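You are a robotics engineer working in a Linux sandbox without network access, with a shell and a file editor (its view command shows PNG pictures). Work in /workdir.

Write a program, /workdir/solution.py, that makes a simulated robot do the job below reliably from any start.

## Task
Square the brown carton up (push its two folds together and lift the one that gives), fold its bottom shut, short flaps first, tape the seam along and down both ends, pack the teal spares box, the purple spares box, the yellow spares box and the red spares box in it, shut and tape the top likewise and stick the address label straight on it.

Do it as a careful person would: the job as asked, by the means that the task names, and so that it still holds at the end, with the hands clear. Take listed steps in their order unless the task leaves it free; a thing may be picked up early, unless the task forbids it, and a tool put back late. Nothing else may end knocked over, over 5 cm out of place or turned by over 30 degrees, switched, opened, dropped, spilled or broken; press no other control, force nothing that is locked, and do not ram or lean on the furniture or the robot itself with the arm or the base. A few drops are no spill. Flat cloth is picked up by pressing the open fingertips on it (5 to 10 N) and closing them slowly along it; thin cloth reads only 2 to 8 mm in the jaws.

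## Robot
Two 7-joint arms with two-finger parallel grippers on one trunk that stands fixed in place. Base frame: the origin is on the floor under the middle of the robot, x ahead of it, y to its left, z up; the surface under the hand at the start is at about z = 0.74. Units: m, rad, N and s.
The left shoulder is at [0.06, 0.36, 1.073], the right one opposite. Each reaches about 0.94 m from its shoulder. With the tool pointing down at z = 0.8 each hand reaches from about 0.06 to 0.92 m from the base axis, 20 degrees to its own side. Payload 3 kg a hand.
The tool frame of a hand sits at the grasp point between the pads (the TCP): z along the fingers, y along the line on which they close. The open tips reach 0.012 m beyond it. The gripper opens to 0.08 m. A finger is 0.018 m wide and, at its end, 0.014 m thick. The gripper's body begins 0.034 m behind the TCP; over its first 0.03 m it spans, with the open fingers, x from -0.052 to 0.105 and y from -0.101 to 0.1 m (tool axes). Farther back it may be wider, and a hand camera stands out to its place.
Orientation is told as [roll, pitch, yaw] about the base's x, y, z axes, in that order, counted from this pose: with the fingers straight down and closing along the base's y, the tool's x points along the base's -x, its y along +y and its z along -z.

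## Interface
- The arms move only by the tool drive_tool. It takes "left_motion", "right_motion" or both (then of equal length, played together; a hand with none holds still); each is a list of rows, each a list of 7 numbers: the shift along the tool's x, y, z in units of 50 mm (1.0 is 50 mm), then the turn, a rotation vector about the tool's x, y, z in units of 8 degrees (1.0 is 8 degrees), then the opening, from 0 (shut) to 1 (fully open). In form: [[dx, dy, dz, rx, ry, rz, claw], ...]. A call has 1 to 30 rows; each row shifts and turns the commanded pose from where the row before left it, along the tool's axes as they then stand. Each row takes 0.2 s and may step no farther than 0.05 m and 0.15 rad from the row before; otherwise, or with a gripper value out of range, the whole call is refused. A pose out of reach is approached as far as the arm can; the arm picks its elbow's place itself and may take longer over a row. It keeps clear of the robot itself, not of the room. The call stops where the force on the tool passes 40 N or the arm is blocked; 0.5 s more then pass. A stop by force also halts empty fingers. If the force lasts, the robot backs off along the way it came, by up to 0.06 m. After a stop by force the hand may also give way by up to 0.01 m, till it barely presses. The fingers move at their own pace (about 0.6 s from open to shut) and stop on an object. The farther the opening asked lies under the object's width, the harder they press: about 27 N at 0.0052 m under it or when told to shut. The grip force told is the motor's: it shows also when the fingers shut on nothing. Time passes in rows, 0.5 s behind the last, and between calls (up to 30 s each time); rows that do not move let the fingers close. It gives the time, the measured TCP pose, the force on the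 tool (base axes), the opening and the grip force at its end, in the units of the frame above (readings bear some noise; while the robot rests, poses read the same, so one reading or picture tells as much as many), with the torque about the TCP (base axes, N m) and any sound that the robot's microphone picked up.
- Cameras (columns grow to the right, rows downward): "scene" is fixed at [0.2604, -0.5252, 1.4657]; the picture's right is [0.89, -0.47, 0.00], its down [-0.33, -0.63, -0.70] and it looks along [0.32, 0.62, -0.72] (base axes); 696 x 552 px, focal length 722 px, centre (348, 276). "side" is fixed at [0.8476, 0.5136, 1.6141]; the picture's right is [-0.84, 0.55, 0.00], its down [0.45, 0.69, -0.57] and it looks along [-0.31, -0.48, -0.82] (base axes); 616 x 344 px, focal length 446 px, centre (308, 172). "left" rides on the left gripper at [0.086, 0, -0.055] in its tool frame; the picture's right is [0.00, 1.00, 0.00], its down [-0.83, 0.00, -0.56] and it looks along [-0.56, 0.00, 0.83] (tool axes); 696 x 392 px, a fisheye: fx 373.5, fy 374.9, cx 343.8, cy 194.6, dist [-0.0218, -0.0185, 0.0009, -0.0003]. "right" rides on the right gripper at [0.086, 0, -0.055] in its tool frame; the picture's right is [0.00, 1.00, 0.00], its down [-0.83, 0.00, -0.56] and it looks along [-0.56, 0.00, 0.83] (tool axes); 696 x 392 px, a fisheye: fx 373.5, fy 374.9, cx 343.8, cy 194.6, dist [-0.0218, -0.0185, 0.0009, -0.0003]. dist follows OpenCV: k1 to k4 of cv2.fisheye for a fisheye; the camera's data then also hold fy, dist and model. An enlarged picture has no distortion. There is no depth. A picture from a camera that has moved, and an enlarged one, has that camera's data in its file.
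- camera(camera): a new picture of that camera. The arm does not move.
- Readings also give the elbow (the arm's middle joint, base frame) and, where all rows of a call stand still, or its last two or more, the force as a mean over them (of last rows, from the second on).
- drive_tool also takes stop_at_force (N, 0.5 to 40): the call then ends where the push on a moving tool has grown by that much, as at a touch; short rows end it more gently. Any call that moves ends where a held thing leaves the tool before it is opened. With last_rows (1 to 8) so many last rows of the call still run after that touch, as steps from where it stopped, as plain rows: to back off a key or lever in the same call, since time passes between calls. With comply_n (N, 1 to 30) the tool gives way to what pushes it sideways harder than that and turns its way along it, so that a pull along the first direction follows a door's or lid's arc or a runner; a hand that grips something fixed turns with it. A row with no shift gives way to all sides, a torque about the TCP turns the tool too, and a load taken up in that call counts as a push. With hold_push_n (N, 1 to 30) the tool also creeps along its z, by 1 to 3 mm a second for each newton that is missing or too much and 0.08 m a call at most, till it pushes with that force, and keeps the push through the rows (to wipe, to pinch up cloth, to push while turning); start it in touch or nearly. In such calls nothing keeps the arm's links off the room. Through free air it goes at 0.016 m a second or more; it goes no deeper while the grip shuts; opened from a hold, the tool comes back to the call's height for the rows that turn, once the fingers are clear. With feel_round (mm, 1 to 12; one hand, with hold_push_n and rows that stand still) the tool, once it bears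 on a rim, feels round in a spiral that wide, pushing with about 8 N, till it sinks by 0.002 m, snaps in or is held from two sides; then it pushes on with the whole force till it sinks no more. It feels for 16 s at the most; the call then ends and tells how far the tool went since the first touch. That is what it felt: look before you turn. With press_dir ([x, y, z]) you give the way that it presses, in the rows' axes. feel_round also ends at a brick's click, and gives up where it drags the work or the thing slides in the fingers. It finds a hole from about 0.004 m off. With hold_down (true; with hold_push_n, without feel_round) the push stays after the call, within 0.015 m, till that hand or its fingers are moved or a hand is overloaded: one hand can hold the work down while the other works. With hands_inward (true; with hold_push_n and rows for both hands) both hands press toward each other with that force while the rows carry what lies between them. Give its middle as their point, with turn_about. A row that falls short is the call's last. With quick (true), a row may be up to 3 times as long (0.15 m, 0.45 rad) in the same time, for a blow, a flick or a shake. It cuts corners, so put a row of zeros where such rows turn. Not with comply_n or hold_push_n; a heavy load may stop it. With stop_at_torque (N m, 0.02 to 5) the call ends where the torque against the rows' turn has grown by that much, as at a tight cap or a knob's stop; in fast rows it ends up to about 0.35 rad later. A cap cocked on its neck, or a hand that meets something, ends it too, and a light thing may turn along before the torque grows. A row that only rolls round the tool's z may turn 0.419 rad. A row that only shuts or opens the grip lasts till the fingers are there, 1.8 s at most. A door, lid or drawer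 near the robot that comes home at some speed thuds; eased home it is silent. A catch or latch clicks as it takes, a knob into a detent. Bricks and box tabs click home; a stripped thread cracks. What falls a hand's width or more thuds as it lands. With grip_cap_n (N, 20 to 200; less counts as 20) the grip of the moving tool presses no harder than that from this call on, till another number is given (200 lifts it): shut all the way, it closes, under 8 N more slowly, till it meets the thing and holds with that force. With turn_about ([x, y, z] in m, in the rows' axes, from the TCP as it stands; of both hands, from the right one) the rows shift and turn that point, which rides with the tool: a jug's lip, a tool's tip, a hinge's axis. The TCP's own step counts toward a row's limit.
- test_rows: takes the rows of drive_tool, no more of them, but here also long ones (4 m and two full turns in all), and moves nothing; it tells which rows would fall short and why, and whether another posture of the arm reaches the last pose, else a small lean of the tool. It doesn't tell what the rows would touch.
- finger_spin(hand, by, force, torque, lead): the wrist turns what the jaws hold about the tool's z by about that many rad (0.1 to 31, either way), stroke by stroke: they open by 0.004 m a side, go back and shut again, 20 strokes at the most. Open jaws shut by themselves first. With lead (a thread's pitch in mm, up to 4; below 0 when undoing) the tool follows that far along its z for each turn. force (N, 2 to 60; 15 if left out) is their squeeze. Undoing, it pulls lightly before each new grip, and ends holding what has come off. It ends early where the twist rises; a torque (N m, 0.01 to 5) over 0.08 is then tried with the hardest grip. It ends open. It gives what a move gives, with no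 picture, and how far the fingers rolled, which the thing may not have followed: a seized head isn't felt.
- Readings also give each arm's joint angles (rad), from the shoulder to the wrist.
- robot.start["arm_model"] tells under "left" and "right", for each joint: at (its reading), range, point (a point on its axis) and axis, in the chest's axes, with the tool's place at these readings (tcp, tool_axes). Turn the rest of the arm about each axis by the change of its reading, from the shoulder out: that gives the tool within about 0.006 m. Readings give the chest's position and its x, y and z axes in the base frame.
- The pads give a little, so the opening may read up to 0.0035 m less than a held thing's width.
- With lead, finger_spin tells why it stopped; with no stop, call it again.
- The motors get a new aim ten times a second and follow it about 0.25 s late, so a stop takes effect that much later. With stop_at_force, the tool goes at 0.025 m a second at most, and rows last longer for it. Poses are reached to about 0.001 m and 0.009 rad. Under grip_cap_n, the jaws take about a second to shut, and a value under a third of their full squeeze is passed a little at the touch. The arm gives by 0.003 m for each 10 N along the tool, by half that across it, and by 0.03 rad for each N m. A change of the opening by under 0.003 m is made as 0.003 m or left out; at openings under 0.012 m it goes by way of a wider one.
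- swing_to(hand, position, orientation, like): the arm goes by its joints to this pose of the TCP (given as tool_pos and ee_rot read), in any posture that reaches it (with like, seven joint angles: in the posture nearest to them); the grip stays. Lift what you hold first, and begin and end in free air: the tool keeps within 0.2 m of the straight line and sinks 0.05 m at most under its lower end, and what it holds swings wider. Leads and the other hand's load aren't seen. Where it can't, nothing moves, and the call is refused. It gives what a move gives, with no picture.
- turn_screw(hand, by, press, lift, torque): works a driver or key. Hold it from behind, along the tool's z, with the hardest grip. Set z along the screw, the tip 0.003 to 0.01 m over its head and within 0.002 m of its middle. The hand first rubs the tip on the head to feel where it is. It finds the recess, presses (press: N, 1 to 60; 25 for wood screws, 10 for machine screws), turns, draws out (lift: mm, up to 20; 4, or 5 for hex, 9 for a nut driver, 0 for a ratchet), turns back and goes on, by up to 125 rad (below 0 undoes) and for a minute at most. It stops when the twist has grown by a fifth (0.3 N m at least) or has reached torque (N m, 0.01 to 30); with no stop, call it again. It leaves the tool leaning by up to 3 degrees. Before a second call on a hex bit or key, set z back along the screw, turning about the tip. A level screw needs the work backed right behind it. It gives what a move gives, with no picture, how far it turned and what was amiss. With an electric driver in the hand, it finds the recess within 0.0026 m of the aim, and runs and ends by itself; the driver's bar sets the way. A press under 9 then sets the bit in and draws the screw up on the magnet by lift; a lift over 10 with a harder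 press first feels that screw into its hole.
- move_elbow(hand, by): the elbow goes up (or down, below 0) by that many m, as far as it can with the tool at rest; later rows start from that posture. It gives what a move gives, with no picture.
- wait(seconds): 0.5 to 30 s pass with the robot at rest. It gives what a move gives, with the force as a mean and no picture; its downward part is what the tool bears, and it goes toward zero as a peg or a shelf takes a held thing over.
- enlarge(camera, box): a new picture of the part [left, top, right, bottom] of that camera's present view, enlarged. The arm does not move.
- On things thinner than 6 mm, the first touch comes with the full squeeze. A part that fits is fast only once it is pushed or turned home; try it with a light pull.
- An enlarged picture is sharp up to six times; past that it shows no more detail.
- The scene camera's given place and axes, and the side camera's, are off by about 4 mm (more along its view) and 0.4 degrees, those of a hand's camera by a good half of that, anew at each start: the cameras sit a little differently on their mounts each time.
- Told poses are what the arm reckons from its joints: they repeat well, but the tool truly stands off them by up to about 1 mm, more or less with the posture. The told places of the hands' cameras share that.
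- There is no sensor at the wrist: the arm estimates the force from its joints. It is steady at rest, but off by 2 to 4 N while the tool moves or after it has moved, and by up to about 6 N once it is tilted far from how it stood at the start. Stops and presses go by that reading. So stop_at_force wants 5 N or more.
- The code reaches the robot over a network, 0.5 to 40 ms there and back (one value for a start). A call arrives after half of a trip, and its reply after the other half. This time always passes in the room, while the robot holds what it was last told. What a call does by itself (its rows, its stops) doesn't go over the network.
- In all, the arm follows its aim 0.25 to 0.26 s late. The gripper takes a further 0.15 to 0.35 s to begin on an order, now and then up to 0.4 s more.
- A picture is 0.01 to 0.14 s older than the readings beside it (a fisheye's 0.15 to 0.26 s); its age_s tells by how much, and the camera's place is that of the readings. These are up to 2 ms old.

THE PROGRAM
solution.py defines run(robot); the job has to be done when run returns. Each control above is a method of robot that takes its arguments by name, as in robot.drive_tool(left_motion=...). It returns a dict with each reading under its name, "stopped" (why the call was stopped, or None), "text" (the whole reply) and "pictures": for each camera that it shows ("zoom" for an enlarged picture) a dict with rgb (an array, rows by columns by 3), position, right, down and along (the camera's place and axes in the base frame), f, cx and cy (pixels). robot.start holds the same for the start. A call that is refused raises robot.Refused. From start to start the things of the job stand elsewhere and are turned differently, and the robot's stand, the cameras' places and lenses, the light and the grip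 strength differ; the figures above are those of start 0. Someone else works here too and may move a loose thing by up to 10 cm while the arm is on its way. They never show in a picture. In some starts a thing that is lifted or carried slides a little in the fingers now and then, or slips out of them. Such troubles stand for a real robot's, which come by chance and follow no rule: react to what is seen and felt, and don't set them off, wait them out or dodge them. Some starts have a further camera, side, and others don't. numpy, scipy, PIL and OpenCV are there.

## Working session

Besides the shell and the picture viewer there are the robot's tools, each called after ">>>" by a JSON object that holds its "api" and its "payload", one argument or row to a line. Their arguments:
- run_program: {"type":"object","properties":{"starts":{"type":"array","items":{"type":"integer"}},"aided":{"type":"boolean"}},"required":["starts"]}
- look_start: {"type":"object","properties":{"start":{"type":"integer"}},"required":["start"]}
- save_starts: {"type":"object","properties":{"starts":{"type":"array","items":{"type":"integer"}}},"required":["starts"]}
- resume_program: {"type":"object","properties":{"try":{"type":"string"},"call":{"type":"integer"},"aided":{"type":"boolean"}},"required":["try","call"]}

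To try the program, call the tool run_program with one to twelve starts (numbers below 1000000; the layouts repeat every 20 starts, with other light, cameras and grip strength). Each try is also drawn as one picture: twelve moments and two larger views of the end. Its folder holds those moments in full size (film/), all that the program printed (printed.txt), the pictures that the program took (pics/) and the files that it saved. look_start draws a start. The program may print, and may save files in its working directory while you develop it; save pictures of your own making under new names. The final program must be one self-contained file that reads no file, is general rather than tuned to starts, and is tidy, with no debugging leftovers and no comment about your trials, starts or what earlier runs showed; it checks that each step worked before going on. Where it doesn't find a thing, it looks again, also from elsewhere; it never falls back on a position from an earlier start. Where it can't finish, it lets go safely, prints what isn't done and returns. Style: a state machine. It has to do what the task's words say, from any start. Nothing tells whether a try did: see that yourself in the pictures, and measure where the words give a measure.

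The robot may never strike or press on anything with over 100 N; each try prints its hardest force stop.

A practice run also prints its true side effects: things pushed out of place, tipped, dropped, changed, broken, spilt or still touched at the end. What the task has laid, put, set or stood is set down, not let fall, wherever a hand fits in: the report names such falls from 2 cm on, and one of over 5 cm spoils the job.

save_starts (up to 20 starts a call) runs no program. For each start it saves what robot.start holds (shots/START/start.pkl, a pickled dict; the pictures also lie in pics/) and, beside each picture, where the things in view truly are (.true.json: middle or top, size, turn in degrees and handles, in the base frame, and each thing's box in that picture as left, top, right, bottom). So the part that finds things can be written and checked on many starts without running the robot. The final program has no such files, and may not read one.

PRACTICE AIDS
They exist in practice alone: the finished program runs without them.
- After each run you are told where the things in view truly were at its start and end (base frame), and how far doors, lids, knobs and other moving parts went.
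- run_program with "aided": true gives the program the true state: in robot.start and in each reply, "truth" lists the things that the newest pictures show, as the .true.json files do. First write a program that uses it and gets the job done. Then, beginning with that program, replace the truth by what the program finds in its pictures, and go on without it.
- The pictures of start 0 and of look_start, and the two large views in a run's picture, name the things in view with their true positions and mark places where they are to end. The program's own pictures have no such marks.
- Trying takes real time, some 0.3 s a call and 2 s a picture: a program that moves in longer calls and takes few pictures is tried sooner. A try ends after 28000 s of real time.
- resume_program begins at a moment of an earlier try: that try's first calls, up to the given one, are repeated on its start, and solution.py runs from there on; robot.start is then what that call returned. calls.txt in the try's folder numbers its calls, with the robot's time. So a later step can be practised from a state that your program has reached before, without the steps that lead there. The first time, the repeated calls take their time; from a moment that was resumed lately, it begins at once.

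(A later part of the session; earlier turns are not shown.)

```bash
cd /workdir; dev/L | cut -c1-200
```

```text
== /workdir/runs/090_start1
[278|606s] pack
     281 find Carton/Ss[0.532 -0.094] [28.0 -2.0 0.0 0.0 -14.0 -15.0] s0.97 err[0.1 -1.1] z0.792 yaw 27.0 bt=-16 ft=-15 bw=92 lw=88 rw=88 lb=94 rb=90
      area teal 0
      area purple 0
      area yellow 0
      area red 0
     293 near teal[0.459 0.154] [7.1] s1.00 err[0.5 0.5 0.1]
     297 held teal [-0.2 0.4 2.1 -0.7 0.4] s1.00 true[1.0 0.0 1.0] tilt0
     300 held teal [-0.9 -0.0 1.6 -0.0 0.5] s1.00 true[1.0 -1.0 1.0] tilt0
     301 near Carton/Ss[0.533 -0.093] [28.0 -1.0 -1.0 0.0 -17.0 -15.0] s0.72 err[0.7 -0.3] z0.792 yaw 27.0 bt=-16 ft=-15 bw=92 rw=88 lw=88 bb=90 lb=94
[307|656s] pack
     310 find Carton/Ss[0.532 -0.094] [28.0 -2.0 1.0 0.0 -14.0 -14.0] s0.97 err[-0.1 -1.2] z0.792 yaw 27.0 bt=-16 ft=-15 bw=92 lw=88 rw=88 lb=94 rb=90
      area teal 1607
      area purple 0
      area yellow 0
      area red 0
     322 near purple[0.569 0.2] [89.7] s0.81 err[0.0 -0.7 -0.3]
     326 held purple [-2.1 0.3 0.8 0.5 -0.5] s1.00 true[-1.0 -0.0 -0.0] tilt0
     330 held purple [-1.9 -0.0 0.6 0.7 -0.3] s1.00 true[-0.0 0.0 0.0] tilt0
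     331 near Carton/Ss[0.532 -0.093] [28.0 -2.0 -0.0 0.0 -16.0 -16.0] s0.91 err[-0.1 -0.3] z0.792 yaw 27.0 ft=-15 bt=-16 bw=92 lw=88 rw=88 fb=90 lb=94
[337|712s] pack
     340 find Carton/Ss[0.532 -0.094] [27.0 -2.0 0.0 -0.0 -15.0 -14.0] s0.98 err[0.4 -1.1] z0.792 yaw 27.0 bt=-16 ft=-15 bw=92 lw=88 rw=88 lb=94 rb=90
      area purple 2013
      area yellow 0
      area red 87
     352 near yellow[0.6 0.289] [90.2] s0.85 err[0.5 0.2 0.2]
     356 held yellow [-0.1 0.6 -0.2 -1.5 0.1] s1.00 true[0.0 0.0 0.0] tilt0
     359 held yellow [-0.4 0.3 0.1 -1.0 0.1] s1.00 true[1.0 -0.0 1.0] tilt0
     360 near Carton/Ss[0.533 -0.092] [28.0 -1.0 -0.0 0.0 -16.0 -15.0] s0.83 err[1.0 0.5] z0.792 yaw 27.0 bt=-16 ft=-15 bw=92 lw=88 rw=88 bb=90 lb=94
    362 set_in:1795 drive_tool  stopped in row 21 (left hand): the force on the tool changed by as much as was asked; the commanded  
[366|762s] pack
     369 find Carton/Ss[0.532 -0.093] [28.0 -2.0 0.0 -0.0 -14.0 -15.0] s0.98 err[-0.1 -0.9] z0.792 yaw 27.0 bt=-16 ft=-15 bw=92 rw=88 lw=88 lb=94 rb=90
      area yellow 1276
      area red 112
     381 near red[0.471 0.288] [47.2] s1.00 err[0.4 -0.5 0.2]
     385 held red [-0.8 -0.0 -0.9 -0.7 0.9] s1.00 true[0.0 1.0 -1.0] tilt0
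     388 held red [-0.9 -0.0 -0.9 -0.7 0.7] s1.00 true[0.0 -0.0 0.0] tilt0
     389 near Carton/Ss[0.533 -0.092] [28.0 -2.0 1.0 0.0 -16.0 -16.0] s0.96 err[0.7 0.7] z0.792 yaw 27.0 ft=-15 bt=-16 bw=92 lw=88 rw=88 fb=90 lb=94
    391 set_in:1795 drive_tool  stopped in row 22 (left hand): the force on the tool changed by as much as was asked; the commanded  
[395|818s] pack
     398 find Carton/Ss[0.532 -0.093] [28.0 -2.0 0.0 0.0 -14.0 -15.0] s0.98 err[0.1 -1.0] z0.792 yaw 27.0 bt=-16 ft=-15 bw=92 rw=88 lw=88 lb=94 rb=90 fb=90
      area red 2099
[403|830s] fold_short
     406 find Carton/Ss[0.532 -0.093] [28.0 -2.0 0.0 0.0 -14.0 -15.0] s0.98 err[0.2 -1.0] z0.792 yaw 27.0 ft=-15 bt=-16 bw=92 rw=88 lw=88 lb=94 rb=90 fb=90
     406 find Carton/Ss[0.532 -0.094] [27.0 -2.0 88.0 88.0 -15.0 -14.0] s0.81 err[0.2 -1.2] z0.792 yaw 27.0 ft=-15 bt=-16 bw=92 rw=88 lw=88 lb=94 rb=90 fb=90
     409 near Carton/Ss[0.532 -0.092] [27.0 -2.0 -1.0 -1.0 -15.0 -14.0] s0.84 err[-0.0 0.5] z0.792 yaw 27.0 rw=88 lw=88 bt=-16 ft=-15 lb=94 rb=90 bw=92 bb=90
[418|879s] fold_long
     421 find Carton/Ss[0.528 -0.095] [29.0 -2.0 88.0 88.0 -14.0 -14.0] s0.98 err[0.3 -1.2] z0.792 yaw 28.0 bt=-16 ft=-15 lt=90 rt=97 bw=92 rw=88 lw=88 lb=94 rb=90 bb=90
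     421 find Carton/Ss[0.528 -0.095] [29.0 -2.0 88.0 88.0 88.0 87.0] s0.77 err[0.3 -1.2] z0.792 yaw 28.0 bt=-16 ft=-15 lt=90 rt=97 bw=92 rw=88 lw=88 lb=94 rb=90 bb=90
     424 near Carton/Ss[0.528 -0.094] [29.0 -1.0 88.0 88.0 -14.0 -13.0] s0.98 err[0.1 -0.9] z0.792 yaw 28.0 ft=-15 bt=-16 bw=92 lt=90 rt=97 fb=90 bb=90 rw=88 lw=88 lb=94
[431|923s] tape
     434 find Carton/Ss[0.528 -0.095] [29.0 -2.0 88.0 88.0 54.0 54.0] s1.00 err[0.3 -0.9] z0.792 yaw 29.0 ft=51 bt=51 lt=90 rt=97 bw=92 rw=88 lw=88 lb=94 rb=90 fb=90
     434 find Carton/Ss[0.528 -0.095] [29.0 -2.0 88.0 88.0 89.0 87.0] s0.88 err[0.4 -0.8] z0.792 yaw 29.0 ft=51 bt=51 lt=90 rt=97 bw=92 rw=88 lw=88 lb=94 rb=90 fb=90
     438 near Gun[0.615 -0.42] [14.7] s0.97 err[-0.7 0.7 0.7]
     440 near Gun[0.615 -0.42] [14.7] s0.92 err[-0.7 0.6 0.7]
     446 held Gun [-0.0 0.6 -0.7 0.3 1.4] s0.90 true[1.0 -0.0 -0.0] tilt0
     450 held Gun [1.6 1.1 1.0 1.6 -0.4] s0.69 true[1.0 0.0 1.0] tilt91
     452 near Carton/Ss[0.529 -0.093] [29.0 -0.0 88.0 88.0 54.0 55.0] s0.94 err[0.9 1.6] z0.792 yaw 29.0 ft=51 bt=51 lt=90 rt=97 lw=88 bw=92 lb=94 fb=90 bb=90
     456 held Gun [1.6 1.1 0.8 1.1 -0.2] s0.95 true[0.0 1.0 -0.0] tilt91
     467 held Gun [0.6 1.0 1.1 1.9 -0.4] s0.95 true[-0.0 -0.0 0.0] tilt90
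     471 held Gun [0.6 1.4 -0.1 3.4 -0.3] s0.95 true[-1.0 1.0 1.0] tilt90
    479 tape_near_end:1725 drive_tool ['snap']  
     483 held Gun [0.6 1.1 -0.7 3.9 -0.1] s0.95 true[-2.0 2.0 2.0] tilt69
[491|1044s] check_tape
     494 find Carton/Ss[0.529 -0.095] [29.0 -1.0 88.0 88.0 84.0 85.0] s0.98 err[1.0 -1.0] z0.792 yaw 29.0 ft=90 bt=90 lt=91 rt=97 bw=92 rw=88 lw=88 lb=94 rb=90 bb=90
     494 find Carton/Ss[0.529 -0.095] [29.0 -1.0 88.0 88.0 81.0 82.0] s0.99 err[1.1 -0.9] z0.792 yaw 29.0 ft=90 bt=90 lt=91 rt=97 bw=92 rw=88 lw=88 lb=94 rb=90 bb=90
[503|1057s] stick_label
     513 near Carton/Ss[0.527 -0.095] [30.0 -2.0 88.0 88.0 85.0 82.0] s0.99 err[-0.3 -0.9] z0.792 yaw 29.0 bt=90 lt=91 bw=92 ft=90 lw=88 rt=97 rw=88 bb=90
[533|1133s] finish
      LABEL Label[0.515 -0.059] [29.8] s1.00
END done 7 {('clear', 0, 4): 3, ('pack', 1, 4): 3} 1139s
```

View /workdir/runs/090_start1/film.png

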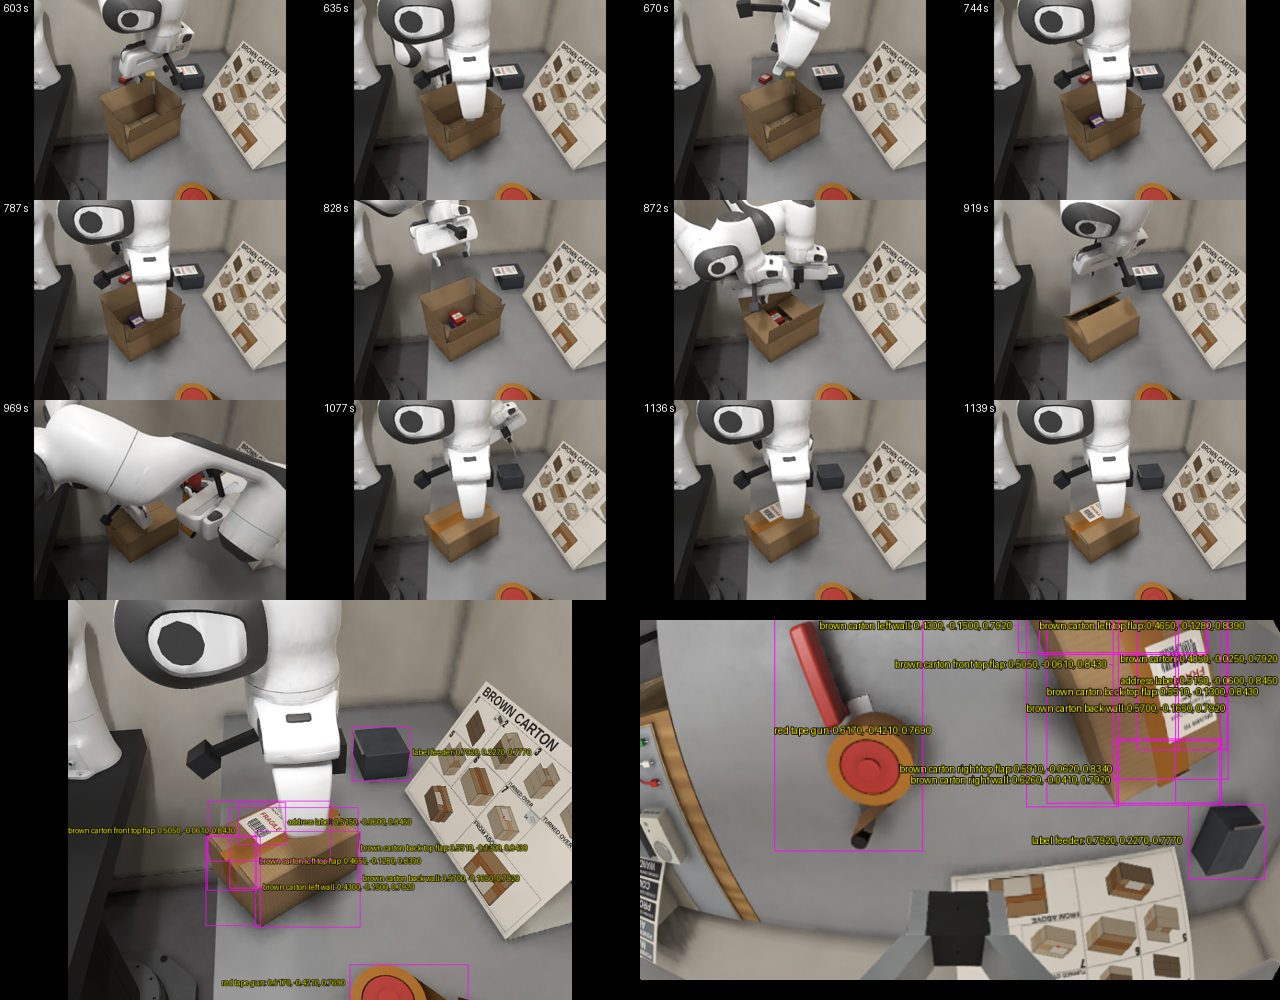

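```bash
cd /workdir; dev/S ""
```

```text
(no output)
```

>>> {"api": "run_program", "payload": {
  "starts": [20,24,25,26,27,28,29,30,31,32,34,38],
  "aided": true
}}

```text
start 20: the program ran to its end; ended at 1210 s after 573 calls; force stops 0; side effects: none; picture: runs/091_start20/film.png
truly, at the start (base frame, m): brown carton middle [0.511, 0.056, 0.742], turned -79.0 degrees; teal spares box middle [0.474, 0.426, 0.76], turned 50.0 degrees; brown carton inside top [0.467, 0.047, 0.823], turned -79.0 degrees; purple spares box middle [0.495, 0.276, 0.761], turned -171.0 degrees; yellow spares box middle [0.4, 0.311, 0.756], turned 1.0 degrees; red spares box middle [0.685, 0.181, 0.752], turned 68.0 degrees; address label middle [0.673, 0.317, 0.815], turned -72.0 degrees; brown carton back bottom flap middle [0.451, -0.118, 0.751], turned to 0.0 degrees (shut 90.0, open 0.0); brown carton back wall middle [0.541, -0.102, 0.751], turned to 178.0 degrees (shut 90.0, open 0.0); brown carton right bottom flap middle [0.46, -0.147, 0.745], turned to -0.0 degrees (shut 90.0, open 0.0); brown carton right wall middle [0.546, -0.131, 0.745], turned to 2.0 degrees (shut 90.0, open 0.0); brown carton front bottom flap middle [0.421, 0.039, 0.742], turned to 0.0 degrees (shut 90.0, open 0.0); brown carton left bottom flap middle [0.42, 0.069, 0.748], turned to 0.0 degrees (shut 90.0, open 0.0); brown carton left wall middle [0.506, 0.085, 0.748], turned to 2.0 degrees (shut 90.0, open 0.0); brown carton back top flap middle [0.63, -0.085, 0.751], turned to 0.0 degrees (shut 90.0, open 0.0); brown carton right top flap middle [0.632, -0.115, 0.745], turned to -0.0 degrees (shut 90.0, open 0.0)
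truly, at the end (base frame, m): brown carton middle [0.49, -0.021, 0.792], turned 28.0 degrees; teal spares box middle [0.551, -0.125, 0.763], turned 29.0 degrees; brown carton inside top [0.529, -0.093, 0.748], turned 28.0 degrees; purple spares box middle [0.514, -0.057, 0.764], turned 28.0 degrees; yellow spares box middle [0.548, -0.121, 0.799], turned 28.0 degrees; red spares box middle [0.512, -0.054, 0.798], turned 29.0 degrees; address label middle [0.518, -0.055, 0.845], turned -61.0 degrees; brown carton back top flap middle [0.553, -0.127, 0.843], turned to 90.2 degrees (shut 90.0, open 0.0); brown carton left top flap middle [0.468, -0.125, 0.839], turned to 90.0 degrees (shut 90.0, open 0.0); red tape gun middle [0.544, -0.319, 0.769], turned 25.0 degrees; brown carton back wall middle [0.572, -0.163, 0.792], turned to 92.0 degrees (shut 90.0, open 0.0); brown carton front top flap middle [0.509, -0.057, 0.843], turned to 90.3 degrees (shut 90.0, open 0.0); brown carton left wall middle [0.433, -0.145, 0.792], turned to 88.0 degrees (shut 90.0, open 0.0); label feeder middle [0.698, 0.325, 0.777], turned -72.0 degrees; brown carton right top flap middle [0.595, -0.059, 0.835], turned to 96.0 degrees (shut 90.0, open 0.0); brown carton back bottom flap middle [0.553, -0.127, 0.742], turned to 90.0 degrees (shut 90.0, open 0.0)
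truly, parts that move: brown carton back bottom flap turns from 90 (shut) to 0 (open) degrees: 0 at the start, -26.9 to 90.4 on the way, 90 at the end; brown carton back wall turns from 90 (shut) to 0 (open) degrees: 178 at the start, 45 to 178 on the way, 92 at the end; brown carton right bottom flap turns from 90 (shut) to 0 (open) degrees: -0 at the start, -0 to 145.6 on the way, 89.7 at the end; brown carton right wall turns from 90 (shut) to 0 (open) degrees: 2 at the start, 2 to 135 on the way, 88 at the end; brown carton front bottom flap turns from 90 (shut) to 0 (open) degrees: 0 at the start, -27.8 to 90.5 on the way, 90 at the end; brown carton left bottom flap turns from 90 (shut) to 0 (open) degrees: 0 at the start, 0 to 161.6 on the way, 94.9 at the end; brown carton left wall turns from 90 (shut) to 0 (open) degrees: 2 at the start, 2 to 135 on the way, 88 at the end; brown carton back top flap turns from 90 (shut) to 0 (open) degrees: 0 at the start, -35.6 to 90.5 on the way, 90.2 at the end

start 24: the program ran to its end; ended at 1149 s after 546 calls; force stops 0; side effects: none; picture: runs/091_start24/film.png
truly, at the start (base frame, m): brown carton middle [0.526, 0.041, 0.742], turned -102.0 degrees; teal spares box middle [0.444, 0.299, 0.76], turned -165.0 degrees; brown carton inside top [0.482, 0.051, 0.823], turned -102.0 degrees; purple spares box middle [0.394, 0.177, 0.761], turned 153.0 degrees; yellow spares box middle [0.61, 0.413, 0.756], turned 3.0 degrees; red spares box middle [0.551, 0.23, 0.752], turned -14.0 degrees; address label middle [0.702, 0.186, 0.815], turned -72.0 degrees; brown carton left top flap middle [0.618, 0.052, 0.748], turned to 0.0 degrees (shut 90.0, open 0.0); brown carton front top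 flap middle [0.615, 0.022, 0.742], turned to 0.0 degrees (shut 90.0, open 0.0); carton leaflet middle [0.923, -0.105, 0.873], turned -87.0 degrees; brown carton back top flap middle [0.582, -0.134, 0.751], turned to 0.0 degrees (shut 90.0, open 0.0); brown carton right top flap middle [0.571, -0.163, 0.745], turned to -0.0 degrees (shut 90.0, open 0.0); brown carton left wall middle [0.532, 0.071, 0.748], turned to 2.0 degrees (shut 90.0, open 0.0); label feeder middle [0.727, 0.194, 0.777], turned -72.0 degrees; brown carton back wall middle [0.492, -0.115, 0.751], turned to 178.0 degrees (shut 90.0, open 0.0); brown carton right wall middle [0.486, -0.145, 0.745], turned to 2.0 degrees (shut 90.0, open 0.0)
truly, at the end (base frame, m): brown carton middle [0.489, -0.021, 0.792], turned 28.0 degrees; teal spares box middle [0.549, -0.127, 0.764], turned -152.0 degrees; brown carton inside top [0.528, -0.093, 0.748], turned 28.0 degrees; purple spares box middle [0.511, -0.058, 0.764], turned 28.0 degrees; yellow spares box middle [0.547, -0.122, 0.8], turned -62.0 degrees; red spares box middle [0.511, -0.055, 0.798], turned -151.0 degrees; address label middle [0.519, -0.052, 0.845], turned -61.0 degrees; brown carton back top flap middle [0.551, -0.128, 0.843], turned to 90.1 degrees (shut 90.0, open 0.0); brown carton left top flap middle [0.467, -0.126, 0.839], turned to 90.0 degrees (shut 90.0, open 0.0); brown carton back wall middle [0.57, -0.163, 0.792], turned to 91.3 degrees (shut 90.0, open 0.0); brown carton front top flap middle [0.508, -0.057, 0.843], turned to 90.2 degrees (shut 90.0, open 0.0); brown carton left wall middle [0.431, -0.146, 0.792], turned to 88.7 degrees (shut 90.0, open 0.0); brown carton right top flap middle [0.593, -0.059, 0.834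], turned to 97.6 degrees (shut 90.0, open 0.0); red tape gun middle [0.612, -0.419, 0.769], turned -11.0 degrees; label feeder middle [0.727, 0.194, 0.777], turned -72.0 degrees; brown carton back bottom flap middle [0.551, -0.128, 0.742], turned to 90.0 degrees (shut 90.0, open 0.0)
truly, parts that move: brown carton left top flap turns from 90 (shut) to 0 (open) degrees: 0 at the start, 0 to 143.7 on the way, 90 at the end; brown carton front top flap turns from 90 (shut) to 0 (open) degrees: 0 at the start, -35.3 to 90.3 on the way, 90.2 at the end; brown carton back top flap turns from 90 (shut) to 0 (open) degrees: 0 at the start, -36.3 to 90.3 on the way, 90.1 at the end; brown carton right top flap turns from 90 (shut) to 0 (open) degrees: -0 at the start, -0 to 160.2 on the way, 97.6 at the end; brown carton left wall turns from 90 (shut) to 0 (open) degrees: 2 at the start, 2 to 135 on the way, 88.7 at the end; brown carton back wall turns from 90 (shut) to 0 (open) degrees: 178 at the start, 45 to 178 on the way, 91.3 at the end; brown carton right wall turns from 90 (shut) to 0 (open) degrees: 2 at the start, 2 to 135 on the way, 88.7 at the end; brown carton left bottom flap turns from 90 (shut) to 0 (open) degrees: 0 at the start, 0 to 148.4 on the way, 89.7 at the end

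start 25: the program ran to its end; ended at 713 s after 329 calls; force stops 0; side effects: none; picture: runs/091_start25/film.png
truly, at the start (base frame, m): brown carton middle [0.524, 0.04, 0.742], turned -69.0 degrees; teal spares box middle [0.629, 0.349, 0.76], turned -138.0 degrees; brown carton inside top [0.483, 0.024, 0.823], turned -69.0 degrees; purple spares box middle [0.593, 0.245, 0.761], turned 67.0 degrees; yellow spares box middle [0.462, 0.233, 0.756], turned -22.0 degrees; red spares box middle [0.491, 0.346, 0.752], turned -132.0 degrees; address label middle [0.703, 0.205, 0.815], turned -102.0 degrees; brown carton back top flap middle [0.667, -0.077, 0.751], turned to 0.0 degrees (shut 90.0, open 0.0); brown carton right top flap middle [0.674, -0.106, 0.745], turned to -0.0 degrees (shut 90.0, open 0.0); brown carton back wall middle [0.582, -0.109, 0.751], turned to 178.0 degrees (shut 90.0, open 0.0); brown carton right wall middle [0.593, -0.138, 0.745], turned to 2.0 degrees (shut 90.0, open 0.0); brown carton back bottom flap middle [0.497, -0.142, 0.751], turned to 0.0 degrees (shut 90.0, open 0.0); brown carton right bottom flap middle [0.511, -0.169, 0.745], turned to -0.0 degrees (shut 90.0, open 0.0); carton leaflet middle [0.898, -0.21, 0.873], turned -98.0 degrees; brown carton front top flap middle [0.61, 0.073, 0.742], turned to 0.0 degrees (shut 90.0, open 0.0); brown carton left top flap middle [0.595, 0.099, 0.748], turned to 0.0 degrees (shut 90.0, open 0.0)
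truly, at the end (base frame, m): brown carton middle [0.505, -0.008, 0.871], turned -146.0 degrees; teal spares box middle [0.629, 0.349, 0.76], turned -138.0 degrees; brown carton inside top [0.551, -0.076, 0.916], turned -146.0 degrees; purple spares box middle [0.593, 0.245, 0.761], turned 67.0 degrees; yellow spares box middle [0.462, 0.233, 0.756], turned -22.0 degrees; red spares box middle [0.491, 0.346, 0.752], turned -132.0 degrees; address label middle [0.703, 0.205, 0.815], turned -102.0 degrees; brown carton back bottom flap middle [0.569, -0.114, 0.922], turned to 90.3 degrees (shut 90.0, open 0.0); brown carton right bottom flap middle [0.49, -0.119, 0.915], turned to 94.2 degrees (shut 90.0, open 0.0); brown carton back wall middle [0.592, -0.147, 0.871], turned to 92.2 degrees (shut 90.0, open 0.0); brown carton right wall middle [0.456, -0.141, 0.871], turned to 87.8 degrees (shut 90.0, open 0.0); brown carton front bottom flap middle [0.528, -0.042, 0.922], turned to 90.3 degrees (shut 90.0, open 0.0); brown carton left bottom flap middle [0.606, -0.037, 0.917], turned to 91.4 degrees (shut 90.0, open 0.0); brown carton back top flap middle [0.591, -0.147, 0.78], turned to 0.9 degrees (shut 90.0, open 0.0); brown carton right top flap middle [0.456, -0.14, 0.784], turned to 0.1 degrees (shut 90.0, open 0.0); red tape gun middle [0.588, -0.444, 0.769], turned 11.0 degrees
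truly, parts that move: brown carton back top flap turns from 90 (shut) to 0 (open) degrees: 0 at the start, 0 to 0.9 on the way, 0.9 at the end; brown carton right top flap turns from 90 (shut) to 0 (open) degrees: -0 at the start, -0 to 0.1 on the way, 0.1 at the end; brown carton back wall turns from 90 (shut) to 0 (open) degrees: 178 at the start, 45 to 178 on the way, 92.2 at the end; brown carton right wall turns from 90 (shut) to 0 (open) degrees: 2 at the start, 2 to 135 on the way, 87.8 at the end; brown carton back bottom flap turns from 90 (shut) to 0 (open) degrees: 0 at the start, -28.6 to 90.4 on the way, 90.3 at the end; brown carton right bottom flap turns from 90 (shut) to 0 (open) degrees: -0 at the start, -0 to 154.8 on the way, 94.2 at the end; brown carton front top flap turns from 90 (shut) to 0 (open) degrees: 0 at the start, -0.2 to 1.4 on the way, 1 at the end; brown carton left top flap turns from 90 (shut) to 0 (open) degrees: 0 at the start, 0 to 0 on the way, 0 at the end
check_tape: the tape is not as it should be
lay_down: a pose was out of reach
lay_down: a pose was out of reach
lay_down: a pose was out of reach
lay_down: a pose was out of reach
lay_down: a pose was out of reach
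Not done: pack the boxes, fold its top shut, tape its top, stick the label on

start 26: the program ran to its end; ended at 1072 s after 489 calls; force stops 0; side effects: none; picture: runs/091_start26/film.png
truly, at the start (base frame, m): brown carton middle [0.48, -0.072, 0.742], turned -82.0 degrees; teal spares box middle [0.64, 0.364, 0.76], turned -93.0 degrees; brown carton inside top [0.436, -0.078, 0.823], turned -82.0 degrees; purple spares box middle [0.578, 0.242, 0.761], turned -102.0 degrees; yellow spares box middle [0.463, 0.169, 0.756], turned 165.0 degrees; red spares box middle [0.465, 0.268, 0.752], turned 159.0 degrees; address label middle [0.759, 0.119, 0.815], turned -130.0 degrees; brown carton back top flap middle [0.593, -0.218, 0.751], turned to 0.0 degrees (shut 90.0, open 0.0); brown carton right top flap middle [0.593, -0.248, 0.745], turned to -0.0 degrees (shut 90.0, open 0.0); brown carton front top flap middle [0.571, -0.059, 0.742], turned to 0.0 degrees (shut 90.0, open 0.0); brown carton back wall middle [0.502, -0.23, 0.751], turned to 178.0 degrees (shut 90.0, open 0.0); brown carton left top flap middle [0.563, -0.03, 0.748], turned to 0.0 degrees (shut 90.0, open 0.0); brown carton right wall middle [0.506, -0.26, 0.745], turned to 2.0 degrees (shut 90.0, open 0.0); label feeder middle [0.779, 0.103, 0.777], turned -130.0 degrees; carton leaflet middle [0.974, -0.135, 0.873], turned -90.0 degrees; brown carton left wall middle [0.476, -0.042, 0.748], turned to 2.0 degrees (shut 90.0, open 0.0)
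truly, at the end (base frame, m): brown carton middle [0.497, -0.016, 0.792], turned 29.0 degrees; teal spares box middle [0.557, -0.118, 0.764], turned -151.0 degrees; brown carton inside top [0.536, -0.088, 0.748], turned 29.0 degrees; purple spares box middle [0.521, -0.051, 0.764], turned 29.0 degrees; yellow spares box middle [0.555, -0.115, 0.799], turned -151.0 degrees; red spares box middle [0.519, -0.05, 0.798], turned 30.0 degrees; address label middle [0.516, -0.054, 0.845], turned -61.0 degrees; brown carton back top flap middle [0.561, -0.121, 0.843], turned to 90.0 degrees (shut 90.0, open 0.0); brown carton left top flap middle [0.476, -0.12, 0.836], turned to 94.6 degrees (shut 90.0, open 0.0); brown carton back wall middle [0.581, -0.157, 0.792], turned to 92.1 degrees (shut 90.0, open 0.0); brown carton front top flap middle [0.517, -0.052, 0.843], turned to 90.3 degrees (shut 90.0, open 0.0); brown carton left wall middle [0.441, -0.14, 0.792], turned to 87.9 degrees (shut 90.0, open 0.0); brown carton right top flap middle [0.602, -0.053, 0.839], turned to 90.0 degrees (shut 90.0, open 0.0); brown carton back bottom flap middle [0.561, -0.121, 0.742], turned to 90.0 degrees (shut 90.0, open 0.0); brown carton left bottom flap middle [0.476, -0.12, 0.745], turned to 89.7 degrees (shut 90.0, open 0.0); red tape gun middle [0.703, -0.465, 0.769], turned 6.0 degrees
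truly, parts that move: brown carton back top flap turns from 90 (shut) to 0 (open) degrees: 0 at the start, -35.9 to 90.3 on the way, 90 at the end; brown carton right top flap turns from 90 (shut) to 0 (open) degrees: -0 at the start, -0 to 143.4 on the way, 90 at the end; brown carton front top flap turns from 90 (shut) to 0 (open) degrees: 0 at the start, -35.9 to 90.3 on the way, 90.3 at the end; brown carton back wall turns from 90 (shut) to 0 (open) degrees: 178 at the start, 45 to 178 on the way, 92.1 at the end; brown carton left top flap turns from 90 (shut) to 0 (open) degrees: 0 at the start, 0 to 155.4 on the way, 94.6 at the end; brown carton right wall turns from 90 (shut) to 0 (open) degrees: 2 at the start, 2 to 135 on the way, 87.9 at the end; brown carton left wall turns from 90 (shut) to 0 (open) degrees: 2 at the start, 2 to 135 on the way, 87.9 at the end; brown carton back bottom flap turns from 90 (shut) to 0 (open) degrees: 0 at the start, -28.4 to 90.4 on the way, 90 at the end

start 27: the program ran to its end; ended at 1102 s after 514 calls; force stops 0; side effects: none; picture: runs/091_start27/film.png
truly, at the start (base frame, m): brown carton middle [0.482, 0.039, 0.742], turned -82.0 degrees; teal spares box middle [0.419, 0.385, 0.76], turned 49.0 degrees; brown carton inside top [0.438, 0.033, 0.823], turned -82.0 degrees; purple spares box middle [0.472, 0.277, 0.761], turned 3.0 degrees; yellow spares box middle [0.522, 0.43, 0.756], turned 39.0 degrees; red spares box middle [0.585, 0.273, 0.752], turned -96.0 degrees; address label middle [0.713, 0.142, 0.815], turned -81.0 degrees; brown carton front top flap middle [0.573, 0.051, 0.742], turned to 0.0 degrees (shut 90.0, open 0.0); brown carton left top flap middle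 [0.565, 0.08, 0.748], turned to 0.0 degrees (shut 90.0, open 0.0); brown carton left wall middle [0.478, 0.069, 0.748], turned to 2.0 degrees (shut 90.0, open 0.0); brown carton back top flap middle [0.594, -0.108, 0.751], turned to 0.0 degrees (shut 90.0, open 0.0); brown carton back wall middle [0.503, -0.12, 0.751], turned to 178.0 degrees (shut 90.0, open 0.0); brown carton right top flap middle [0.594, -0.138, 0.745], turned to -0.0 degrees (shut 90.0, open 0.0); brown carton right wall middle [0.507, -0.15, 0.745], turned to 2.0 degrees (shut 90.0, open 0.0); brown carton left bottom flap middle [0.392, 0.057, 0.748], turned to 0.0 degrees (shut 90.0, open 0.0); brown carton front bottom flap middle [0.392, 0.027, 0.742], turned to 0.0 degrees (shut 90.0, open 0.0)
truly, at the end (base frame, m): brown carton middle [0.491, -0.02, 0.792], turned 29.0 degrees; teal spares box middle [0.549, -0.12, 0.763], turned 29.0 degrees; brown carton inside top [0.53, -0.092, 0.748], turned 29.0 degrees; purple spares box middle [0.514, -0.055, 0.764], turned -151.0 degrees; yellow spares box middle [0.55, -0.121, 0.799], turned 30.0 degrees; red spares box middle [0.512, -0.054, 0.798], turned 30.0 degrees; address label middle [0.521, -0.052, 0.845], turned -61.0 degrees; brown carton back top flap middle [0.556, -0.125, 0.843], turned to 90.0 degrees (shut 90.0, open 0.0); brown carton left top flap middle [0.47, -0.123, 0.836], turned to 93.8 degrees (shut 90.0, open 0.0); brown carton back wall middle [0.575, -0.16, 0.792], turned to 92.4 degrees (shut 90.0, open 0.0); red tape gun middle [0.544, -0.419, 0.769], turned 17.0 degrees; brown carton front top flap middle [0.51, -0.056, 0.843], turned to 90.4 degrees (shut 90.0, open 0.0); brown carton left wall middle [0.435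, -0.145, 0.792], turned to 87.6 degrees (shut 90.0, open 0.0); brown carton right top flap middle [0.596, -0.057, 0.838], turned to 91.0 degrees (shut 90.0, open 0.0); brown carton back bottom flap middle [0.556, -0.125, 0.742], turned to 90.0 degrees (shut 90.0, open 0.0); brown carton left bottom flap middle [0.47, -0.123, 0.747], turned to 91.4 degrees (shut 90.0, open 0.0)
truly, parts that move: brown carton front top flap turns from 90 (shut) to 0 (open) degrees: 0 at the start, -35.1 to 90.4 on the way, 90.4 at the end; brown carton left top flap turns from 90 (shut) to 0 (open) degrees: 0 at the start, 0 to 154.1 on the way, 93.8 at the end; brown carton left wall turns from 90 (shut) to 0 (open) degrees: 2 at the start, 2 to 135 on the way, 87.6 at the end; brown carton back top flap turns from 90 (shut) to 0 (open) degrees: 0 at the start, -35.8 to 90.4 on the way, 90 at the end; brown carton back wall turns from 90 (shut) to 0 (open) degrees: 178 at the start, 45 to 178 on the way, 92.4 at the end; brown carton right top flap turns from 90 (shut) to 0 (open) degrees: -0 at the start, -0 to 149.6 on the way, 91 at the end; brown carton right wall turns from 90 (shut) to 0 (open) degrees: 2 at the start, 2 to 135 on the way, 87.6 at the end; brown carton left bottom flap turns from 90 (shut) to 0 (open) degrees: 0 at the start, 0 to 155.8 on the way, 91.4 at the end

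start 28: the program ran to its end; ended at 428 s after 279 calls; force stops 9, the hardest at 40 N; side effects: none; picture: runs/091_start28/film.png
truly, at the start (base frame, m): teal spares box middle [0.579, 0.383, 0.76], turned -154.0 degrees; brown carton inside top [0.572, 0.166, 0.823], turned -99.0 degrees; purple spares box middle [0.432, 0.288, 0.761], turned 72.0 degrees; yellow spares box middle [0.478, 0.367, 0.756], turned 162.0 degrees; red spares box middle [0.516, 0.542, 0.752], turned -123.0 degrees; address label middle [0.698, 0.419, 0.815], turned -102.0 degrees; brown carton back top flap middle [0.681, -0.013, 0.751], turned to 0.0 degrees (shut 90.0, open 0.0); brown carton back wall middle [0.591, 0.001, 0.751], turned to 178.0 degrees (shut 90.0, open 0.0); brown carton right top flap middle [0.672, -0.042, 0.745], turned to -0.0 degrees (shut 90.0, open 0.0); brown carton right wall middle [0.586, -0.028, 0.745], turned to 2.0 degrees (shut 90.0, open 0.0); brown carton front top flap middle [0.706, 0.145, 0.742], turned to 0.0 degrees (shut 90.0, open 0.0); brown carton back bottom flap middle [0.501, 0.016, 0.751], turned to 0.0 degrees (shut 90.0, open 0.0); carton leaflet middle [0.892, 0.074, 0.873], turned -100.0 degrees; brown carton left top flap middle [0.707, 0.175, 0.748], turned to 0.0 degrees (shut 90.0, open 0.0); brown carton left wall middle [0.621, 0.189, 0.748], turned to 2.0 degrees (shut 90.0, open 0.0); brown carton right bottom flap middle [0.5, -0.014, 0.745], turned to -0.0 degrees (shut 90.0, open 0.0)
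truly, at the end (base frame, m): brown carton middle [0.616, 0.159, 0.742], turned -99.0 degrees; teal spares box middle [0.579, 0.383, 0.76], turned -154.0 degrees; brown carton inside top [0.572, 0.166, 0.823], turned -99.0 degrees; purple spares box middle [0.441, 0.297, 0.761], turned 71.0 degrees; yellow spares box middle [0.479, 0.38, 0.756], turned -90.0 degrees; red spares box middle [0.516, 0.542, 0.752], turned -123.0 degrees; address label middle [0.698, 0.419, 0.815], turned -102.0 degrees; red tape gun middle [0.573, -0.377, 0.769], turned 19.0 degrees; brown carton left bottom flap middle [0.535, 0.203, 0.748], turned to 0.0 degrees (shut 90.0, open 0.0); brown carton left wall middle [0.621, 0.189, 0.748], turned to 2.0 degrees (shut 90.0, open 0.0); brown carton front bottom flap middle [0.526, 0.174, 0.742], turned to 0.0 degrees (shut 90.0, open 0.0); label feeder middle [0.724, 0.414, 0.777], turned -102.0 degrees; brown carton left top flap middle [0.707, 0.175, 0.748], turned to 0.0 degrees (shut 90.0, open 0.0); brown carton front top flap middle [0.706, 0.145, 0.742], turned to 0.0 degrees (shut 90.0, open 0.0); brown carton right wall middle [0.586, -0.028, 0.745], turned to 2.0 degrees (shut 90.0, open 0.0); brown carton back bottom flap middle [0.501, 0.016, 0.751], turned to 0.0 degrees (shut 90.0, open 0.0)
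truly, parts that move: brown carton back top flap turns from 90 (shut) to 0 (open) degrees: 0 at the start, 0 to 0 on the way, 0 at the end; brown carton back wall turns from 90 (shut) to 0 (open) degrees: 178 at the start, 178 to 178 on the way, 178 at the end; brown carton right top flap turns from 90 (shut) to 0 (open) degrees: -0 at the start, -0 to -0 on the way, -0 at the end; brown carton right wall turns from 90 (shut) to 0 (open) degrees: 2 at the start, 2 to 2 on the way, 2 at the end; brown carton front top flap turns from 90 (shut) to 0 (open) degrees: 0 at the start, 0 to 0 on the way, 0 at the end; brown carton back bottom flap turns from 90 (shut) to 0 (open) degrees: 0 at the start, 0 to 0 on the way, 0 at the end; brown carton left top flap turns from 90 (shut) to 0 (open) degrees: 0 at the start, 0 to 0 on the way, 0 at the end; brown carton left wall turns from 90 (shut) to 0 (open) degrees: 2 at the start, 2 to 2 on the way, 2 at the end
clear: stopped in row 5 (left hand): the force on the tool passed its limit at 40 N (the readings are from after the stop); the commanded pose is now the measured one
clear: stopped in row 4 (left hand): the force on the tool passed its limit at 40 N (the readings are from after the stop); the commanded pose is now the measured one
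clear: stopped in row 3 (left hand): the force on the tool passed its limit at 40 N (the readings are from after the stop); the commanded pose is now the measured one
clear: stopped in row 5 (left hand): the force on the tool passed its limit at 40 N (the readings are from after the stop); the commanded pose is now the measured one
clear: stopped in row 3 (left hand): the force on the tool passed its limit at 40 N (the readings are from after the stop); the commanded pose is now the measured one
clear: stopped in row 12 (left hand): the force on the tool passed its limit at 40 N (the readings are from after the stop); the commanded pose is now the measured one
letting go: stopped in row 3 (left hand): the force on the tool passed its limit at 40 N (the readings are from after the stop); the commanded pose is now the measured one
clear: stopped in row 3 (left hand): the force on the tool passed its limit at 40 N (the readings are from after the stop); the commanded pose is now the measured one
clear: stopped in row 10 (left hand): the force on the tool passed its limit at 40 N (the readings are from after the stop); the commanded pose is now the measured one
Not done: square the carton up, fold its bottom shut, tape its bottom, pack the boxes, fold its top shut, tape its top, stick the label on

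start 29: the program ran to its end; ended at 572 s after 255 calls; force stops 0; side effects: none; picture: runs/091_start29/film.png
truly, at the start (base frame, m): brown carton middle [0.483, -0.061, 0.742], turned -90.0 degrees; teal spares box middle [0.356, 0.342, 0.76], turned -24.0 degrees; brown carton inside top [0.439, -0.061, 0.823], turned -90.0 degrees; purple spares box middle [0.37, 0.115, 0.761], turned -103.0 degrees; yellow spares box middle [0.444, 0.243, 0.756], turned 66.0 degrees; red spares box middle [0.545, 0.331, 0.752], turned 161.0 degrees; address label middle [0.556, 0.165, 0.815], turned -78.0 degrees; carton leaflet middle [0.824, -0.178, 0.873], turned -91.0 degrees; brown carton back top flap middle [0.574, -0.222, 0.751], turned to 0.0 degrees (shut 90.0, open 0.0); brown carton right top flap middle [0.57, -0.252, 0.745], turned to -0.0 degrees (shut 90.0, open 0.0); label feeder middle [0.582, 0.17, 0.777], turned -78.0 degrees; brown carton front top flap middle [0.575, -0.062, 0.742], turned to 0.0 degrees (shut 90.0, open 0.0); brown carton left top flap middle [0.571, -0.032, 0.748], turned to 0.0 degrees (shut 90.0, open 0.0); brown carton back wall middle [0.482, -0.221, 0.751], turned to 178.0 degrees (shut 90.0, open 0.0); brown carton right wall middle [0.482, -0.252, 0.745], turned to 2.0 degrees (shut 90.0, open 0.0); brown carton left wall middle [0.484, -0.031, 0.748], turned to 2.0 degrees (shut 90.0, open 0.0)
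truly, at the end (base frame, m): brown carton middle [0.45, -0.054, 0.871], turned -152.0 degrees; teal spares box middle [0.356, 0.342, 0.76], turned -24.0 degrees; brown carton inside top [0.488, -0.126, 0.916], turned -152.0 degrees; purple spares box middle [0.37, 0.115, 0.761], turned -103.0 degrees; yellow spares box middle [0.444, 0.243, 0.756], turned 66.0 degrees; red spares box middle [0.545, 0.331, 0.752], turned 161.0 degrees; address label middle [0.556, 0.165, 0.815], turned -78.0 degrees; brown carton back bottom flap middle [0.501, -0.166, 0.922], turned to 90.2 degrees (shut 90.0, open 0.0); brown carton back wall middle [0.52, -0.202, 0.871], turned to 92.4 degrees (shut 90.0, open 0.0); brown carton right bottom flap middle [0.423, -0.162, 0.918], turned to 90.5 degrees (shut 90.0, open 0.0); brown carton left bottom flap middle [0.548, -0.093, 0.915], turned to 94.0 degrees (shut 90.0, open 0.0); brown carton front bottom flap middle [0.469, -0.09, 0.922], turned to 90.3 degrees (shut 90.0, open 0.0); brown carton right wall middle [0.386, -0.18, 0.871], turned to 87.6 degrees (shut 90.0, open 0.0); brown carton left wall middle [0.584, -0.076, 0.871], turned to 87.6 degrees (shut 90.0, open 0.0); brown carton back top flap middle [0.52, -0.201, 0.78], turned to 0.8 degrees (shut 90.0, open 0.0); label feeder middle [0.582, 0.17, 0.777], turned -78.0 degrees
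truly, parts that move: brown carton back top flap turns from 90 (shut) to 0 (open) degrees: 0 at the start, -0.2 to 0.9 on the way, 0.8 at the end; brown carton right top flap turns from 90 (shut) to 0 (open) degrees: -0 at the start, -0 to 0.1 on the way, 0 at the end; brown carton front top flap turns from 90 (shut) to 0 (open) degrees: 0 at the start, 0 to 1.5 on the way, 1.4 at the end; brown carton left top flap turns from 90 (shut) to 0 (open) degrees: 0 at the start, 0 to 0 on the way, 0 at the end; brown carton back wall turns from 90 (shut) to 0 (open) degrees: 178 at the start, 45 to 178 on the way, 92.4 at the end; brown carton right wall turns from 90 (shut) to 0 (open) degrees: 2 at the start, 2 to 135 on the way, 87.6 at the end; brown carton left wall turns from 90 (shut) to 0 (open) degrees: 2 at the start, 2 to 135 on the way, 87.6 at the end; brown carton right bottom flap turns from 90 (shut) to 0 (open) degrees: -0 at the start, -0 to 148.4 on the way, 90.5 at the end
lay_down: a pose was out of reach
lay_down: a pose was out of reach
lay_down: a pose was out of reach
lay_down: a pose was out of reach
lay_down: a pose was out of reach
Not done: pack the boxes, fold its top shut, tape its top, stick the label on

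start 30: the program ran to its end; ended at 1246 s after 611 calls; force stops 0; side effects: none; picture: runs/091_start30/film.png
truly, at the start (base frame, m): brown carton middle [0.564, -0.034, 0.742], turned -108.0 degrees; teal spares box middle [0.46, 0.34, 0.76], turned -155.0 degrees; brown carton inside top [0.522, -0.021, 0.823], turned -108.0 degrees; purple spares box middle [0.535, 0.157, 0.761], turned -70.0 degrees; yellow spares box middle [0.52, 0.247, 0.756], turned 74.0 degrees; red spares box middle [0.627, 0.211, 0.752], turned 35.0 degrees; address label middle [0.762, 0.143, 0.815], turned -92.0 degrees; brown carton back wall middle [0.516, -0.187, 0.751], turned to 178.0 degrees (shut 90.0, open 0.0); brown carton back top flap middle [0.603, -0.214, 0.751], turned to 0.0 degrees (shut 90.0, open 0.0); brown carton right top flap middle [0.59, -0.242, 0.745], turned to -0.0 degrees (shut 90.0, open 0.0); brown carton back bottom flap middle [0.429, -0.159, 0.751], turned to 0.0 degrees (shut 90.0, open 0.0); brown carton left wall middle [0.574, -0.005, 0.748], turned to 2.0 degrees (shut 90.0, open 0.0); brown carton front top flap middle [0.651, -0.062, 0.742], turned to 0.0 degrees (shut 90.0, open 0.0); brown carton left top flap middle [0.657, -0.032, 0.748], turned to 0.0 degrees (shut 90.0, open 0.0); brown carton front bottom flap middle [0.477, -0.006, 0.742], turned to 0.0 degrees (shut 90.0, open 0.0); brown carton left bottom flap middle [0.49, 0.021, 0.748], turned to 0.0 degrees (shut 90.0, open 0.0)
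truly, at the end (base frame, m): brown carton middle [0.488, -0.021, 0.792], turned 29.0 degrees; brown carton inside top [0.528, -0.092, 0.748], turned 29.0 degrees; purple spares box middle [0.513, -0.056, 0.764], turned 29.0 degrees; address label middle [0.523, -0.053, 0.845], turned -60.0 degrees; brown carton back top flap middle [0.554, -0.125, 0.843], turned to 90.1 degrees (shut 90.0, open 0.0); brown carton left top flap middle [0.468, -0.125, 0.838], turned to 91.6 degrees (shut 90.0, open 0.0); brown carton back wall middle [0.574, -0.161, 0.792], turned to 92.3 degrees (shut 90.0, open 0.0); brown carton front top flap middle [0.508, -0.057, 0.843], turned to 90.3 degrees (shut 90.0, open 0.0); brown carton left wall middle [0.433, -0.146, 0.792], turned to 87.7 degrees (shut 90.0, open 0.0); brown carton right top flap middle [0.594, -0.057, 0.836], turned to 94.0 degrees (shut 90.0, open 0.0); red tape gun middle [0.633, -0.469, 0.769], turned -2.0 degrees; brown carton back bottom flap middle [0.554, -0.125, 0.742], turned to 90.0 degrees (shut 90.0, open 0.0); brown carton left bottom flap middle [0.468, -0.125, 0.745], turned to 89.7 degrees (shut 90.0, open 0.0); brown carton right wall middle [0.628, -0.036, 0.792], turned to 87.7 degrees (shut 90.0, open 0.0); brown carton front bottom flap middle [0.508, -0.057, 0.742], turned to 90.0 degrees (shut 90.0, open 0.0); label feeder middle [0.788, 0.142, 0.777], turned -92.0 degrees
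truly, parts that move: brown carton back wall turns from 90 (shut) to 0 (open) degrees: 178 at the start, 45 to 178 on the way, 92.3 at the end; brown carton back top flap turns from 90 (shut) to 0 (open) degrees: 0 at the start, -36.5 to 90.4 on the way, 90.1 at the end; brown carton right top flap turns from 90 (shut) to 0 (open) degrees: -0 at the start, -0 to 154.5 on the way, 94 at the end; brown carton back bottom flap turns from 90 (shut) to 0 (open) degrees: 0 at the start, -26.3 to 90.4 on the way, 90 at the end; brown carton left wall turns from 90 (shut) to 0 (open) degrees: 2 at the start, 2 to 135 on the way, 87.7 at the end; brown carton front top flap turns from 90 (shut) to 0 (open) degrees: 0 at the start, -35.6 to 90.4 on the way, 90.3 at the end; brown carton left top flap turns from 90 (shut) to 0 (open) degrees: 0 at the start, 0 to 150.7 on the way, 91.6 at the end; brown carton front bottom flap turns from 90 (shut) to 0 (open) degrees: 0 at the start, -28.4 to 90.3 on the way, 90 at the end
pack: the fingers met something on the way down

start 31: the program ran to its end; ended at 1057 s after 487 calls; force stops 0; side effects: none; picture: runs/091_start31/film.png
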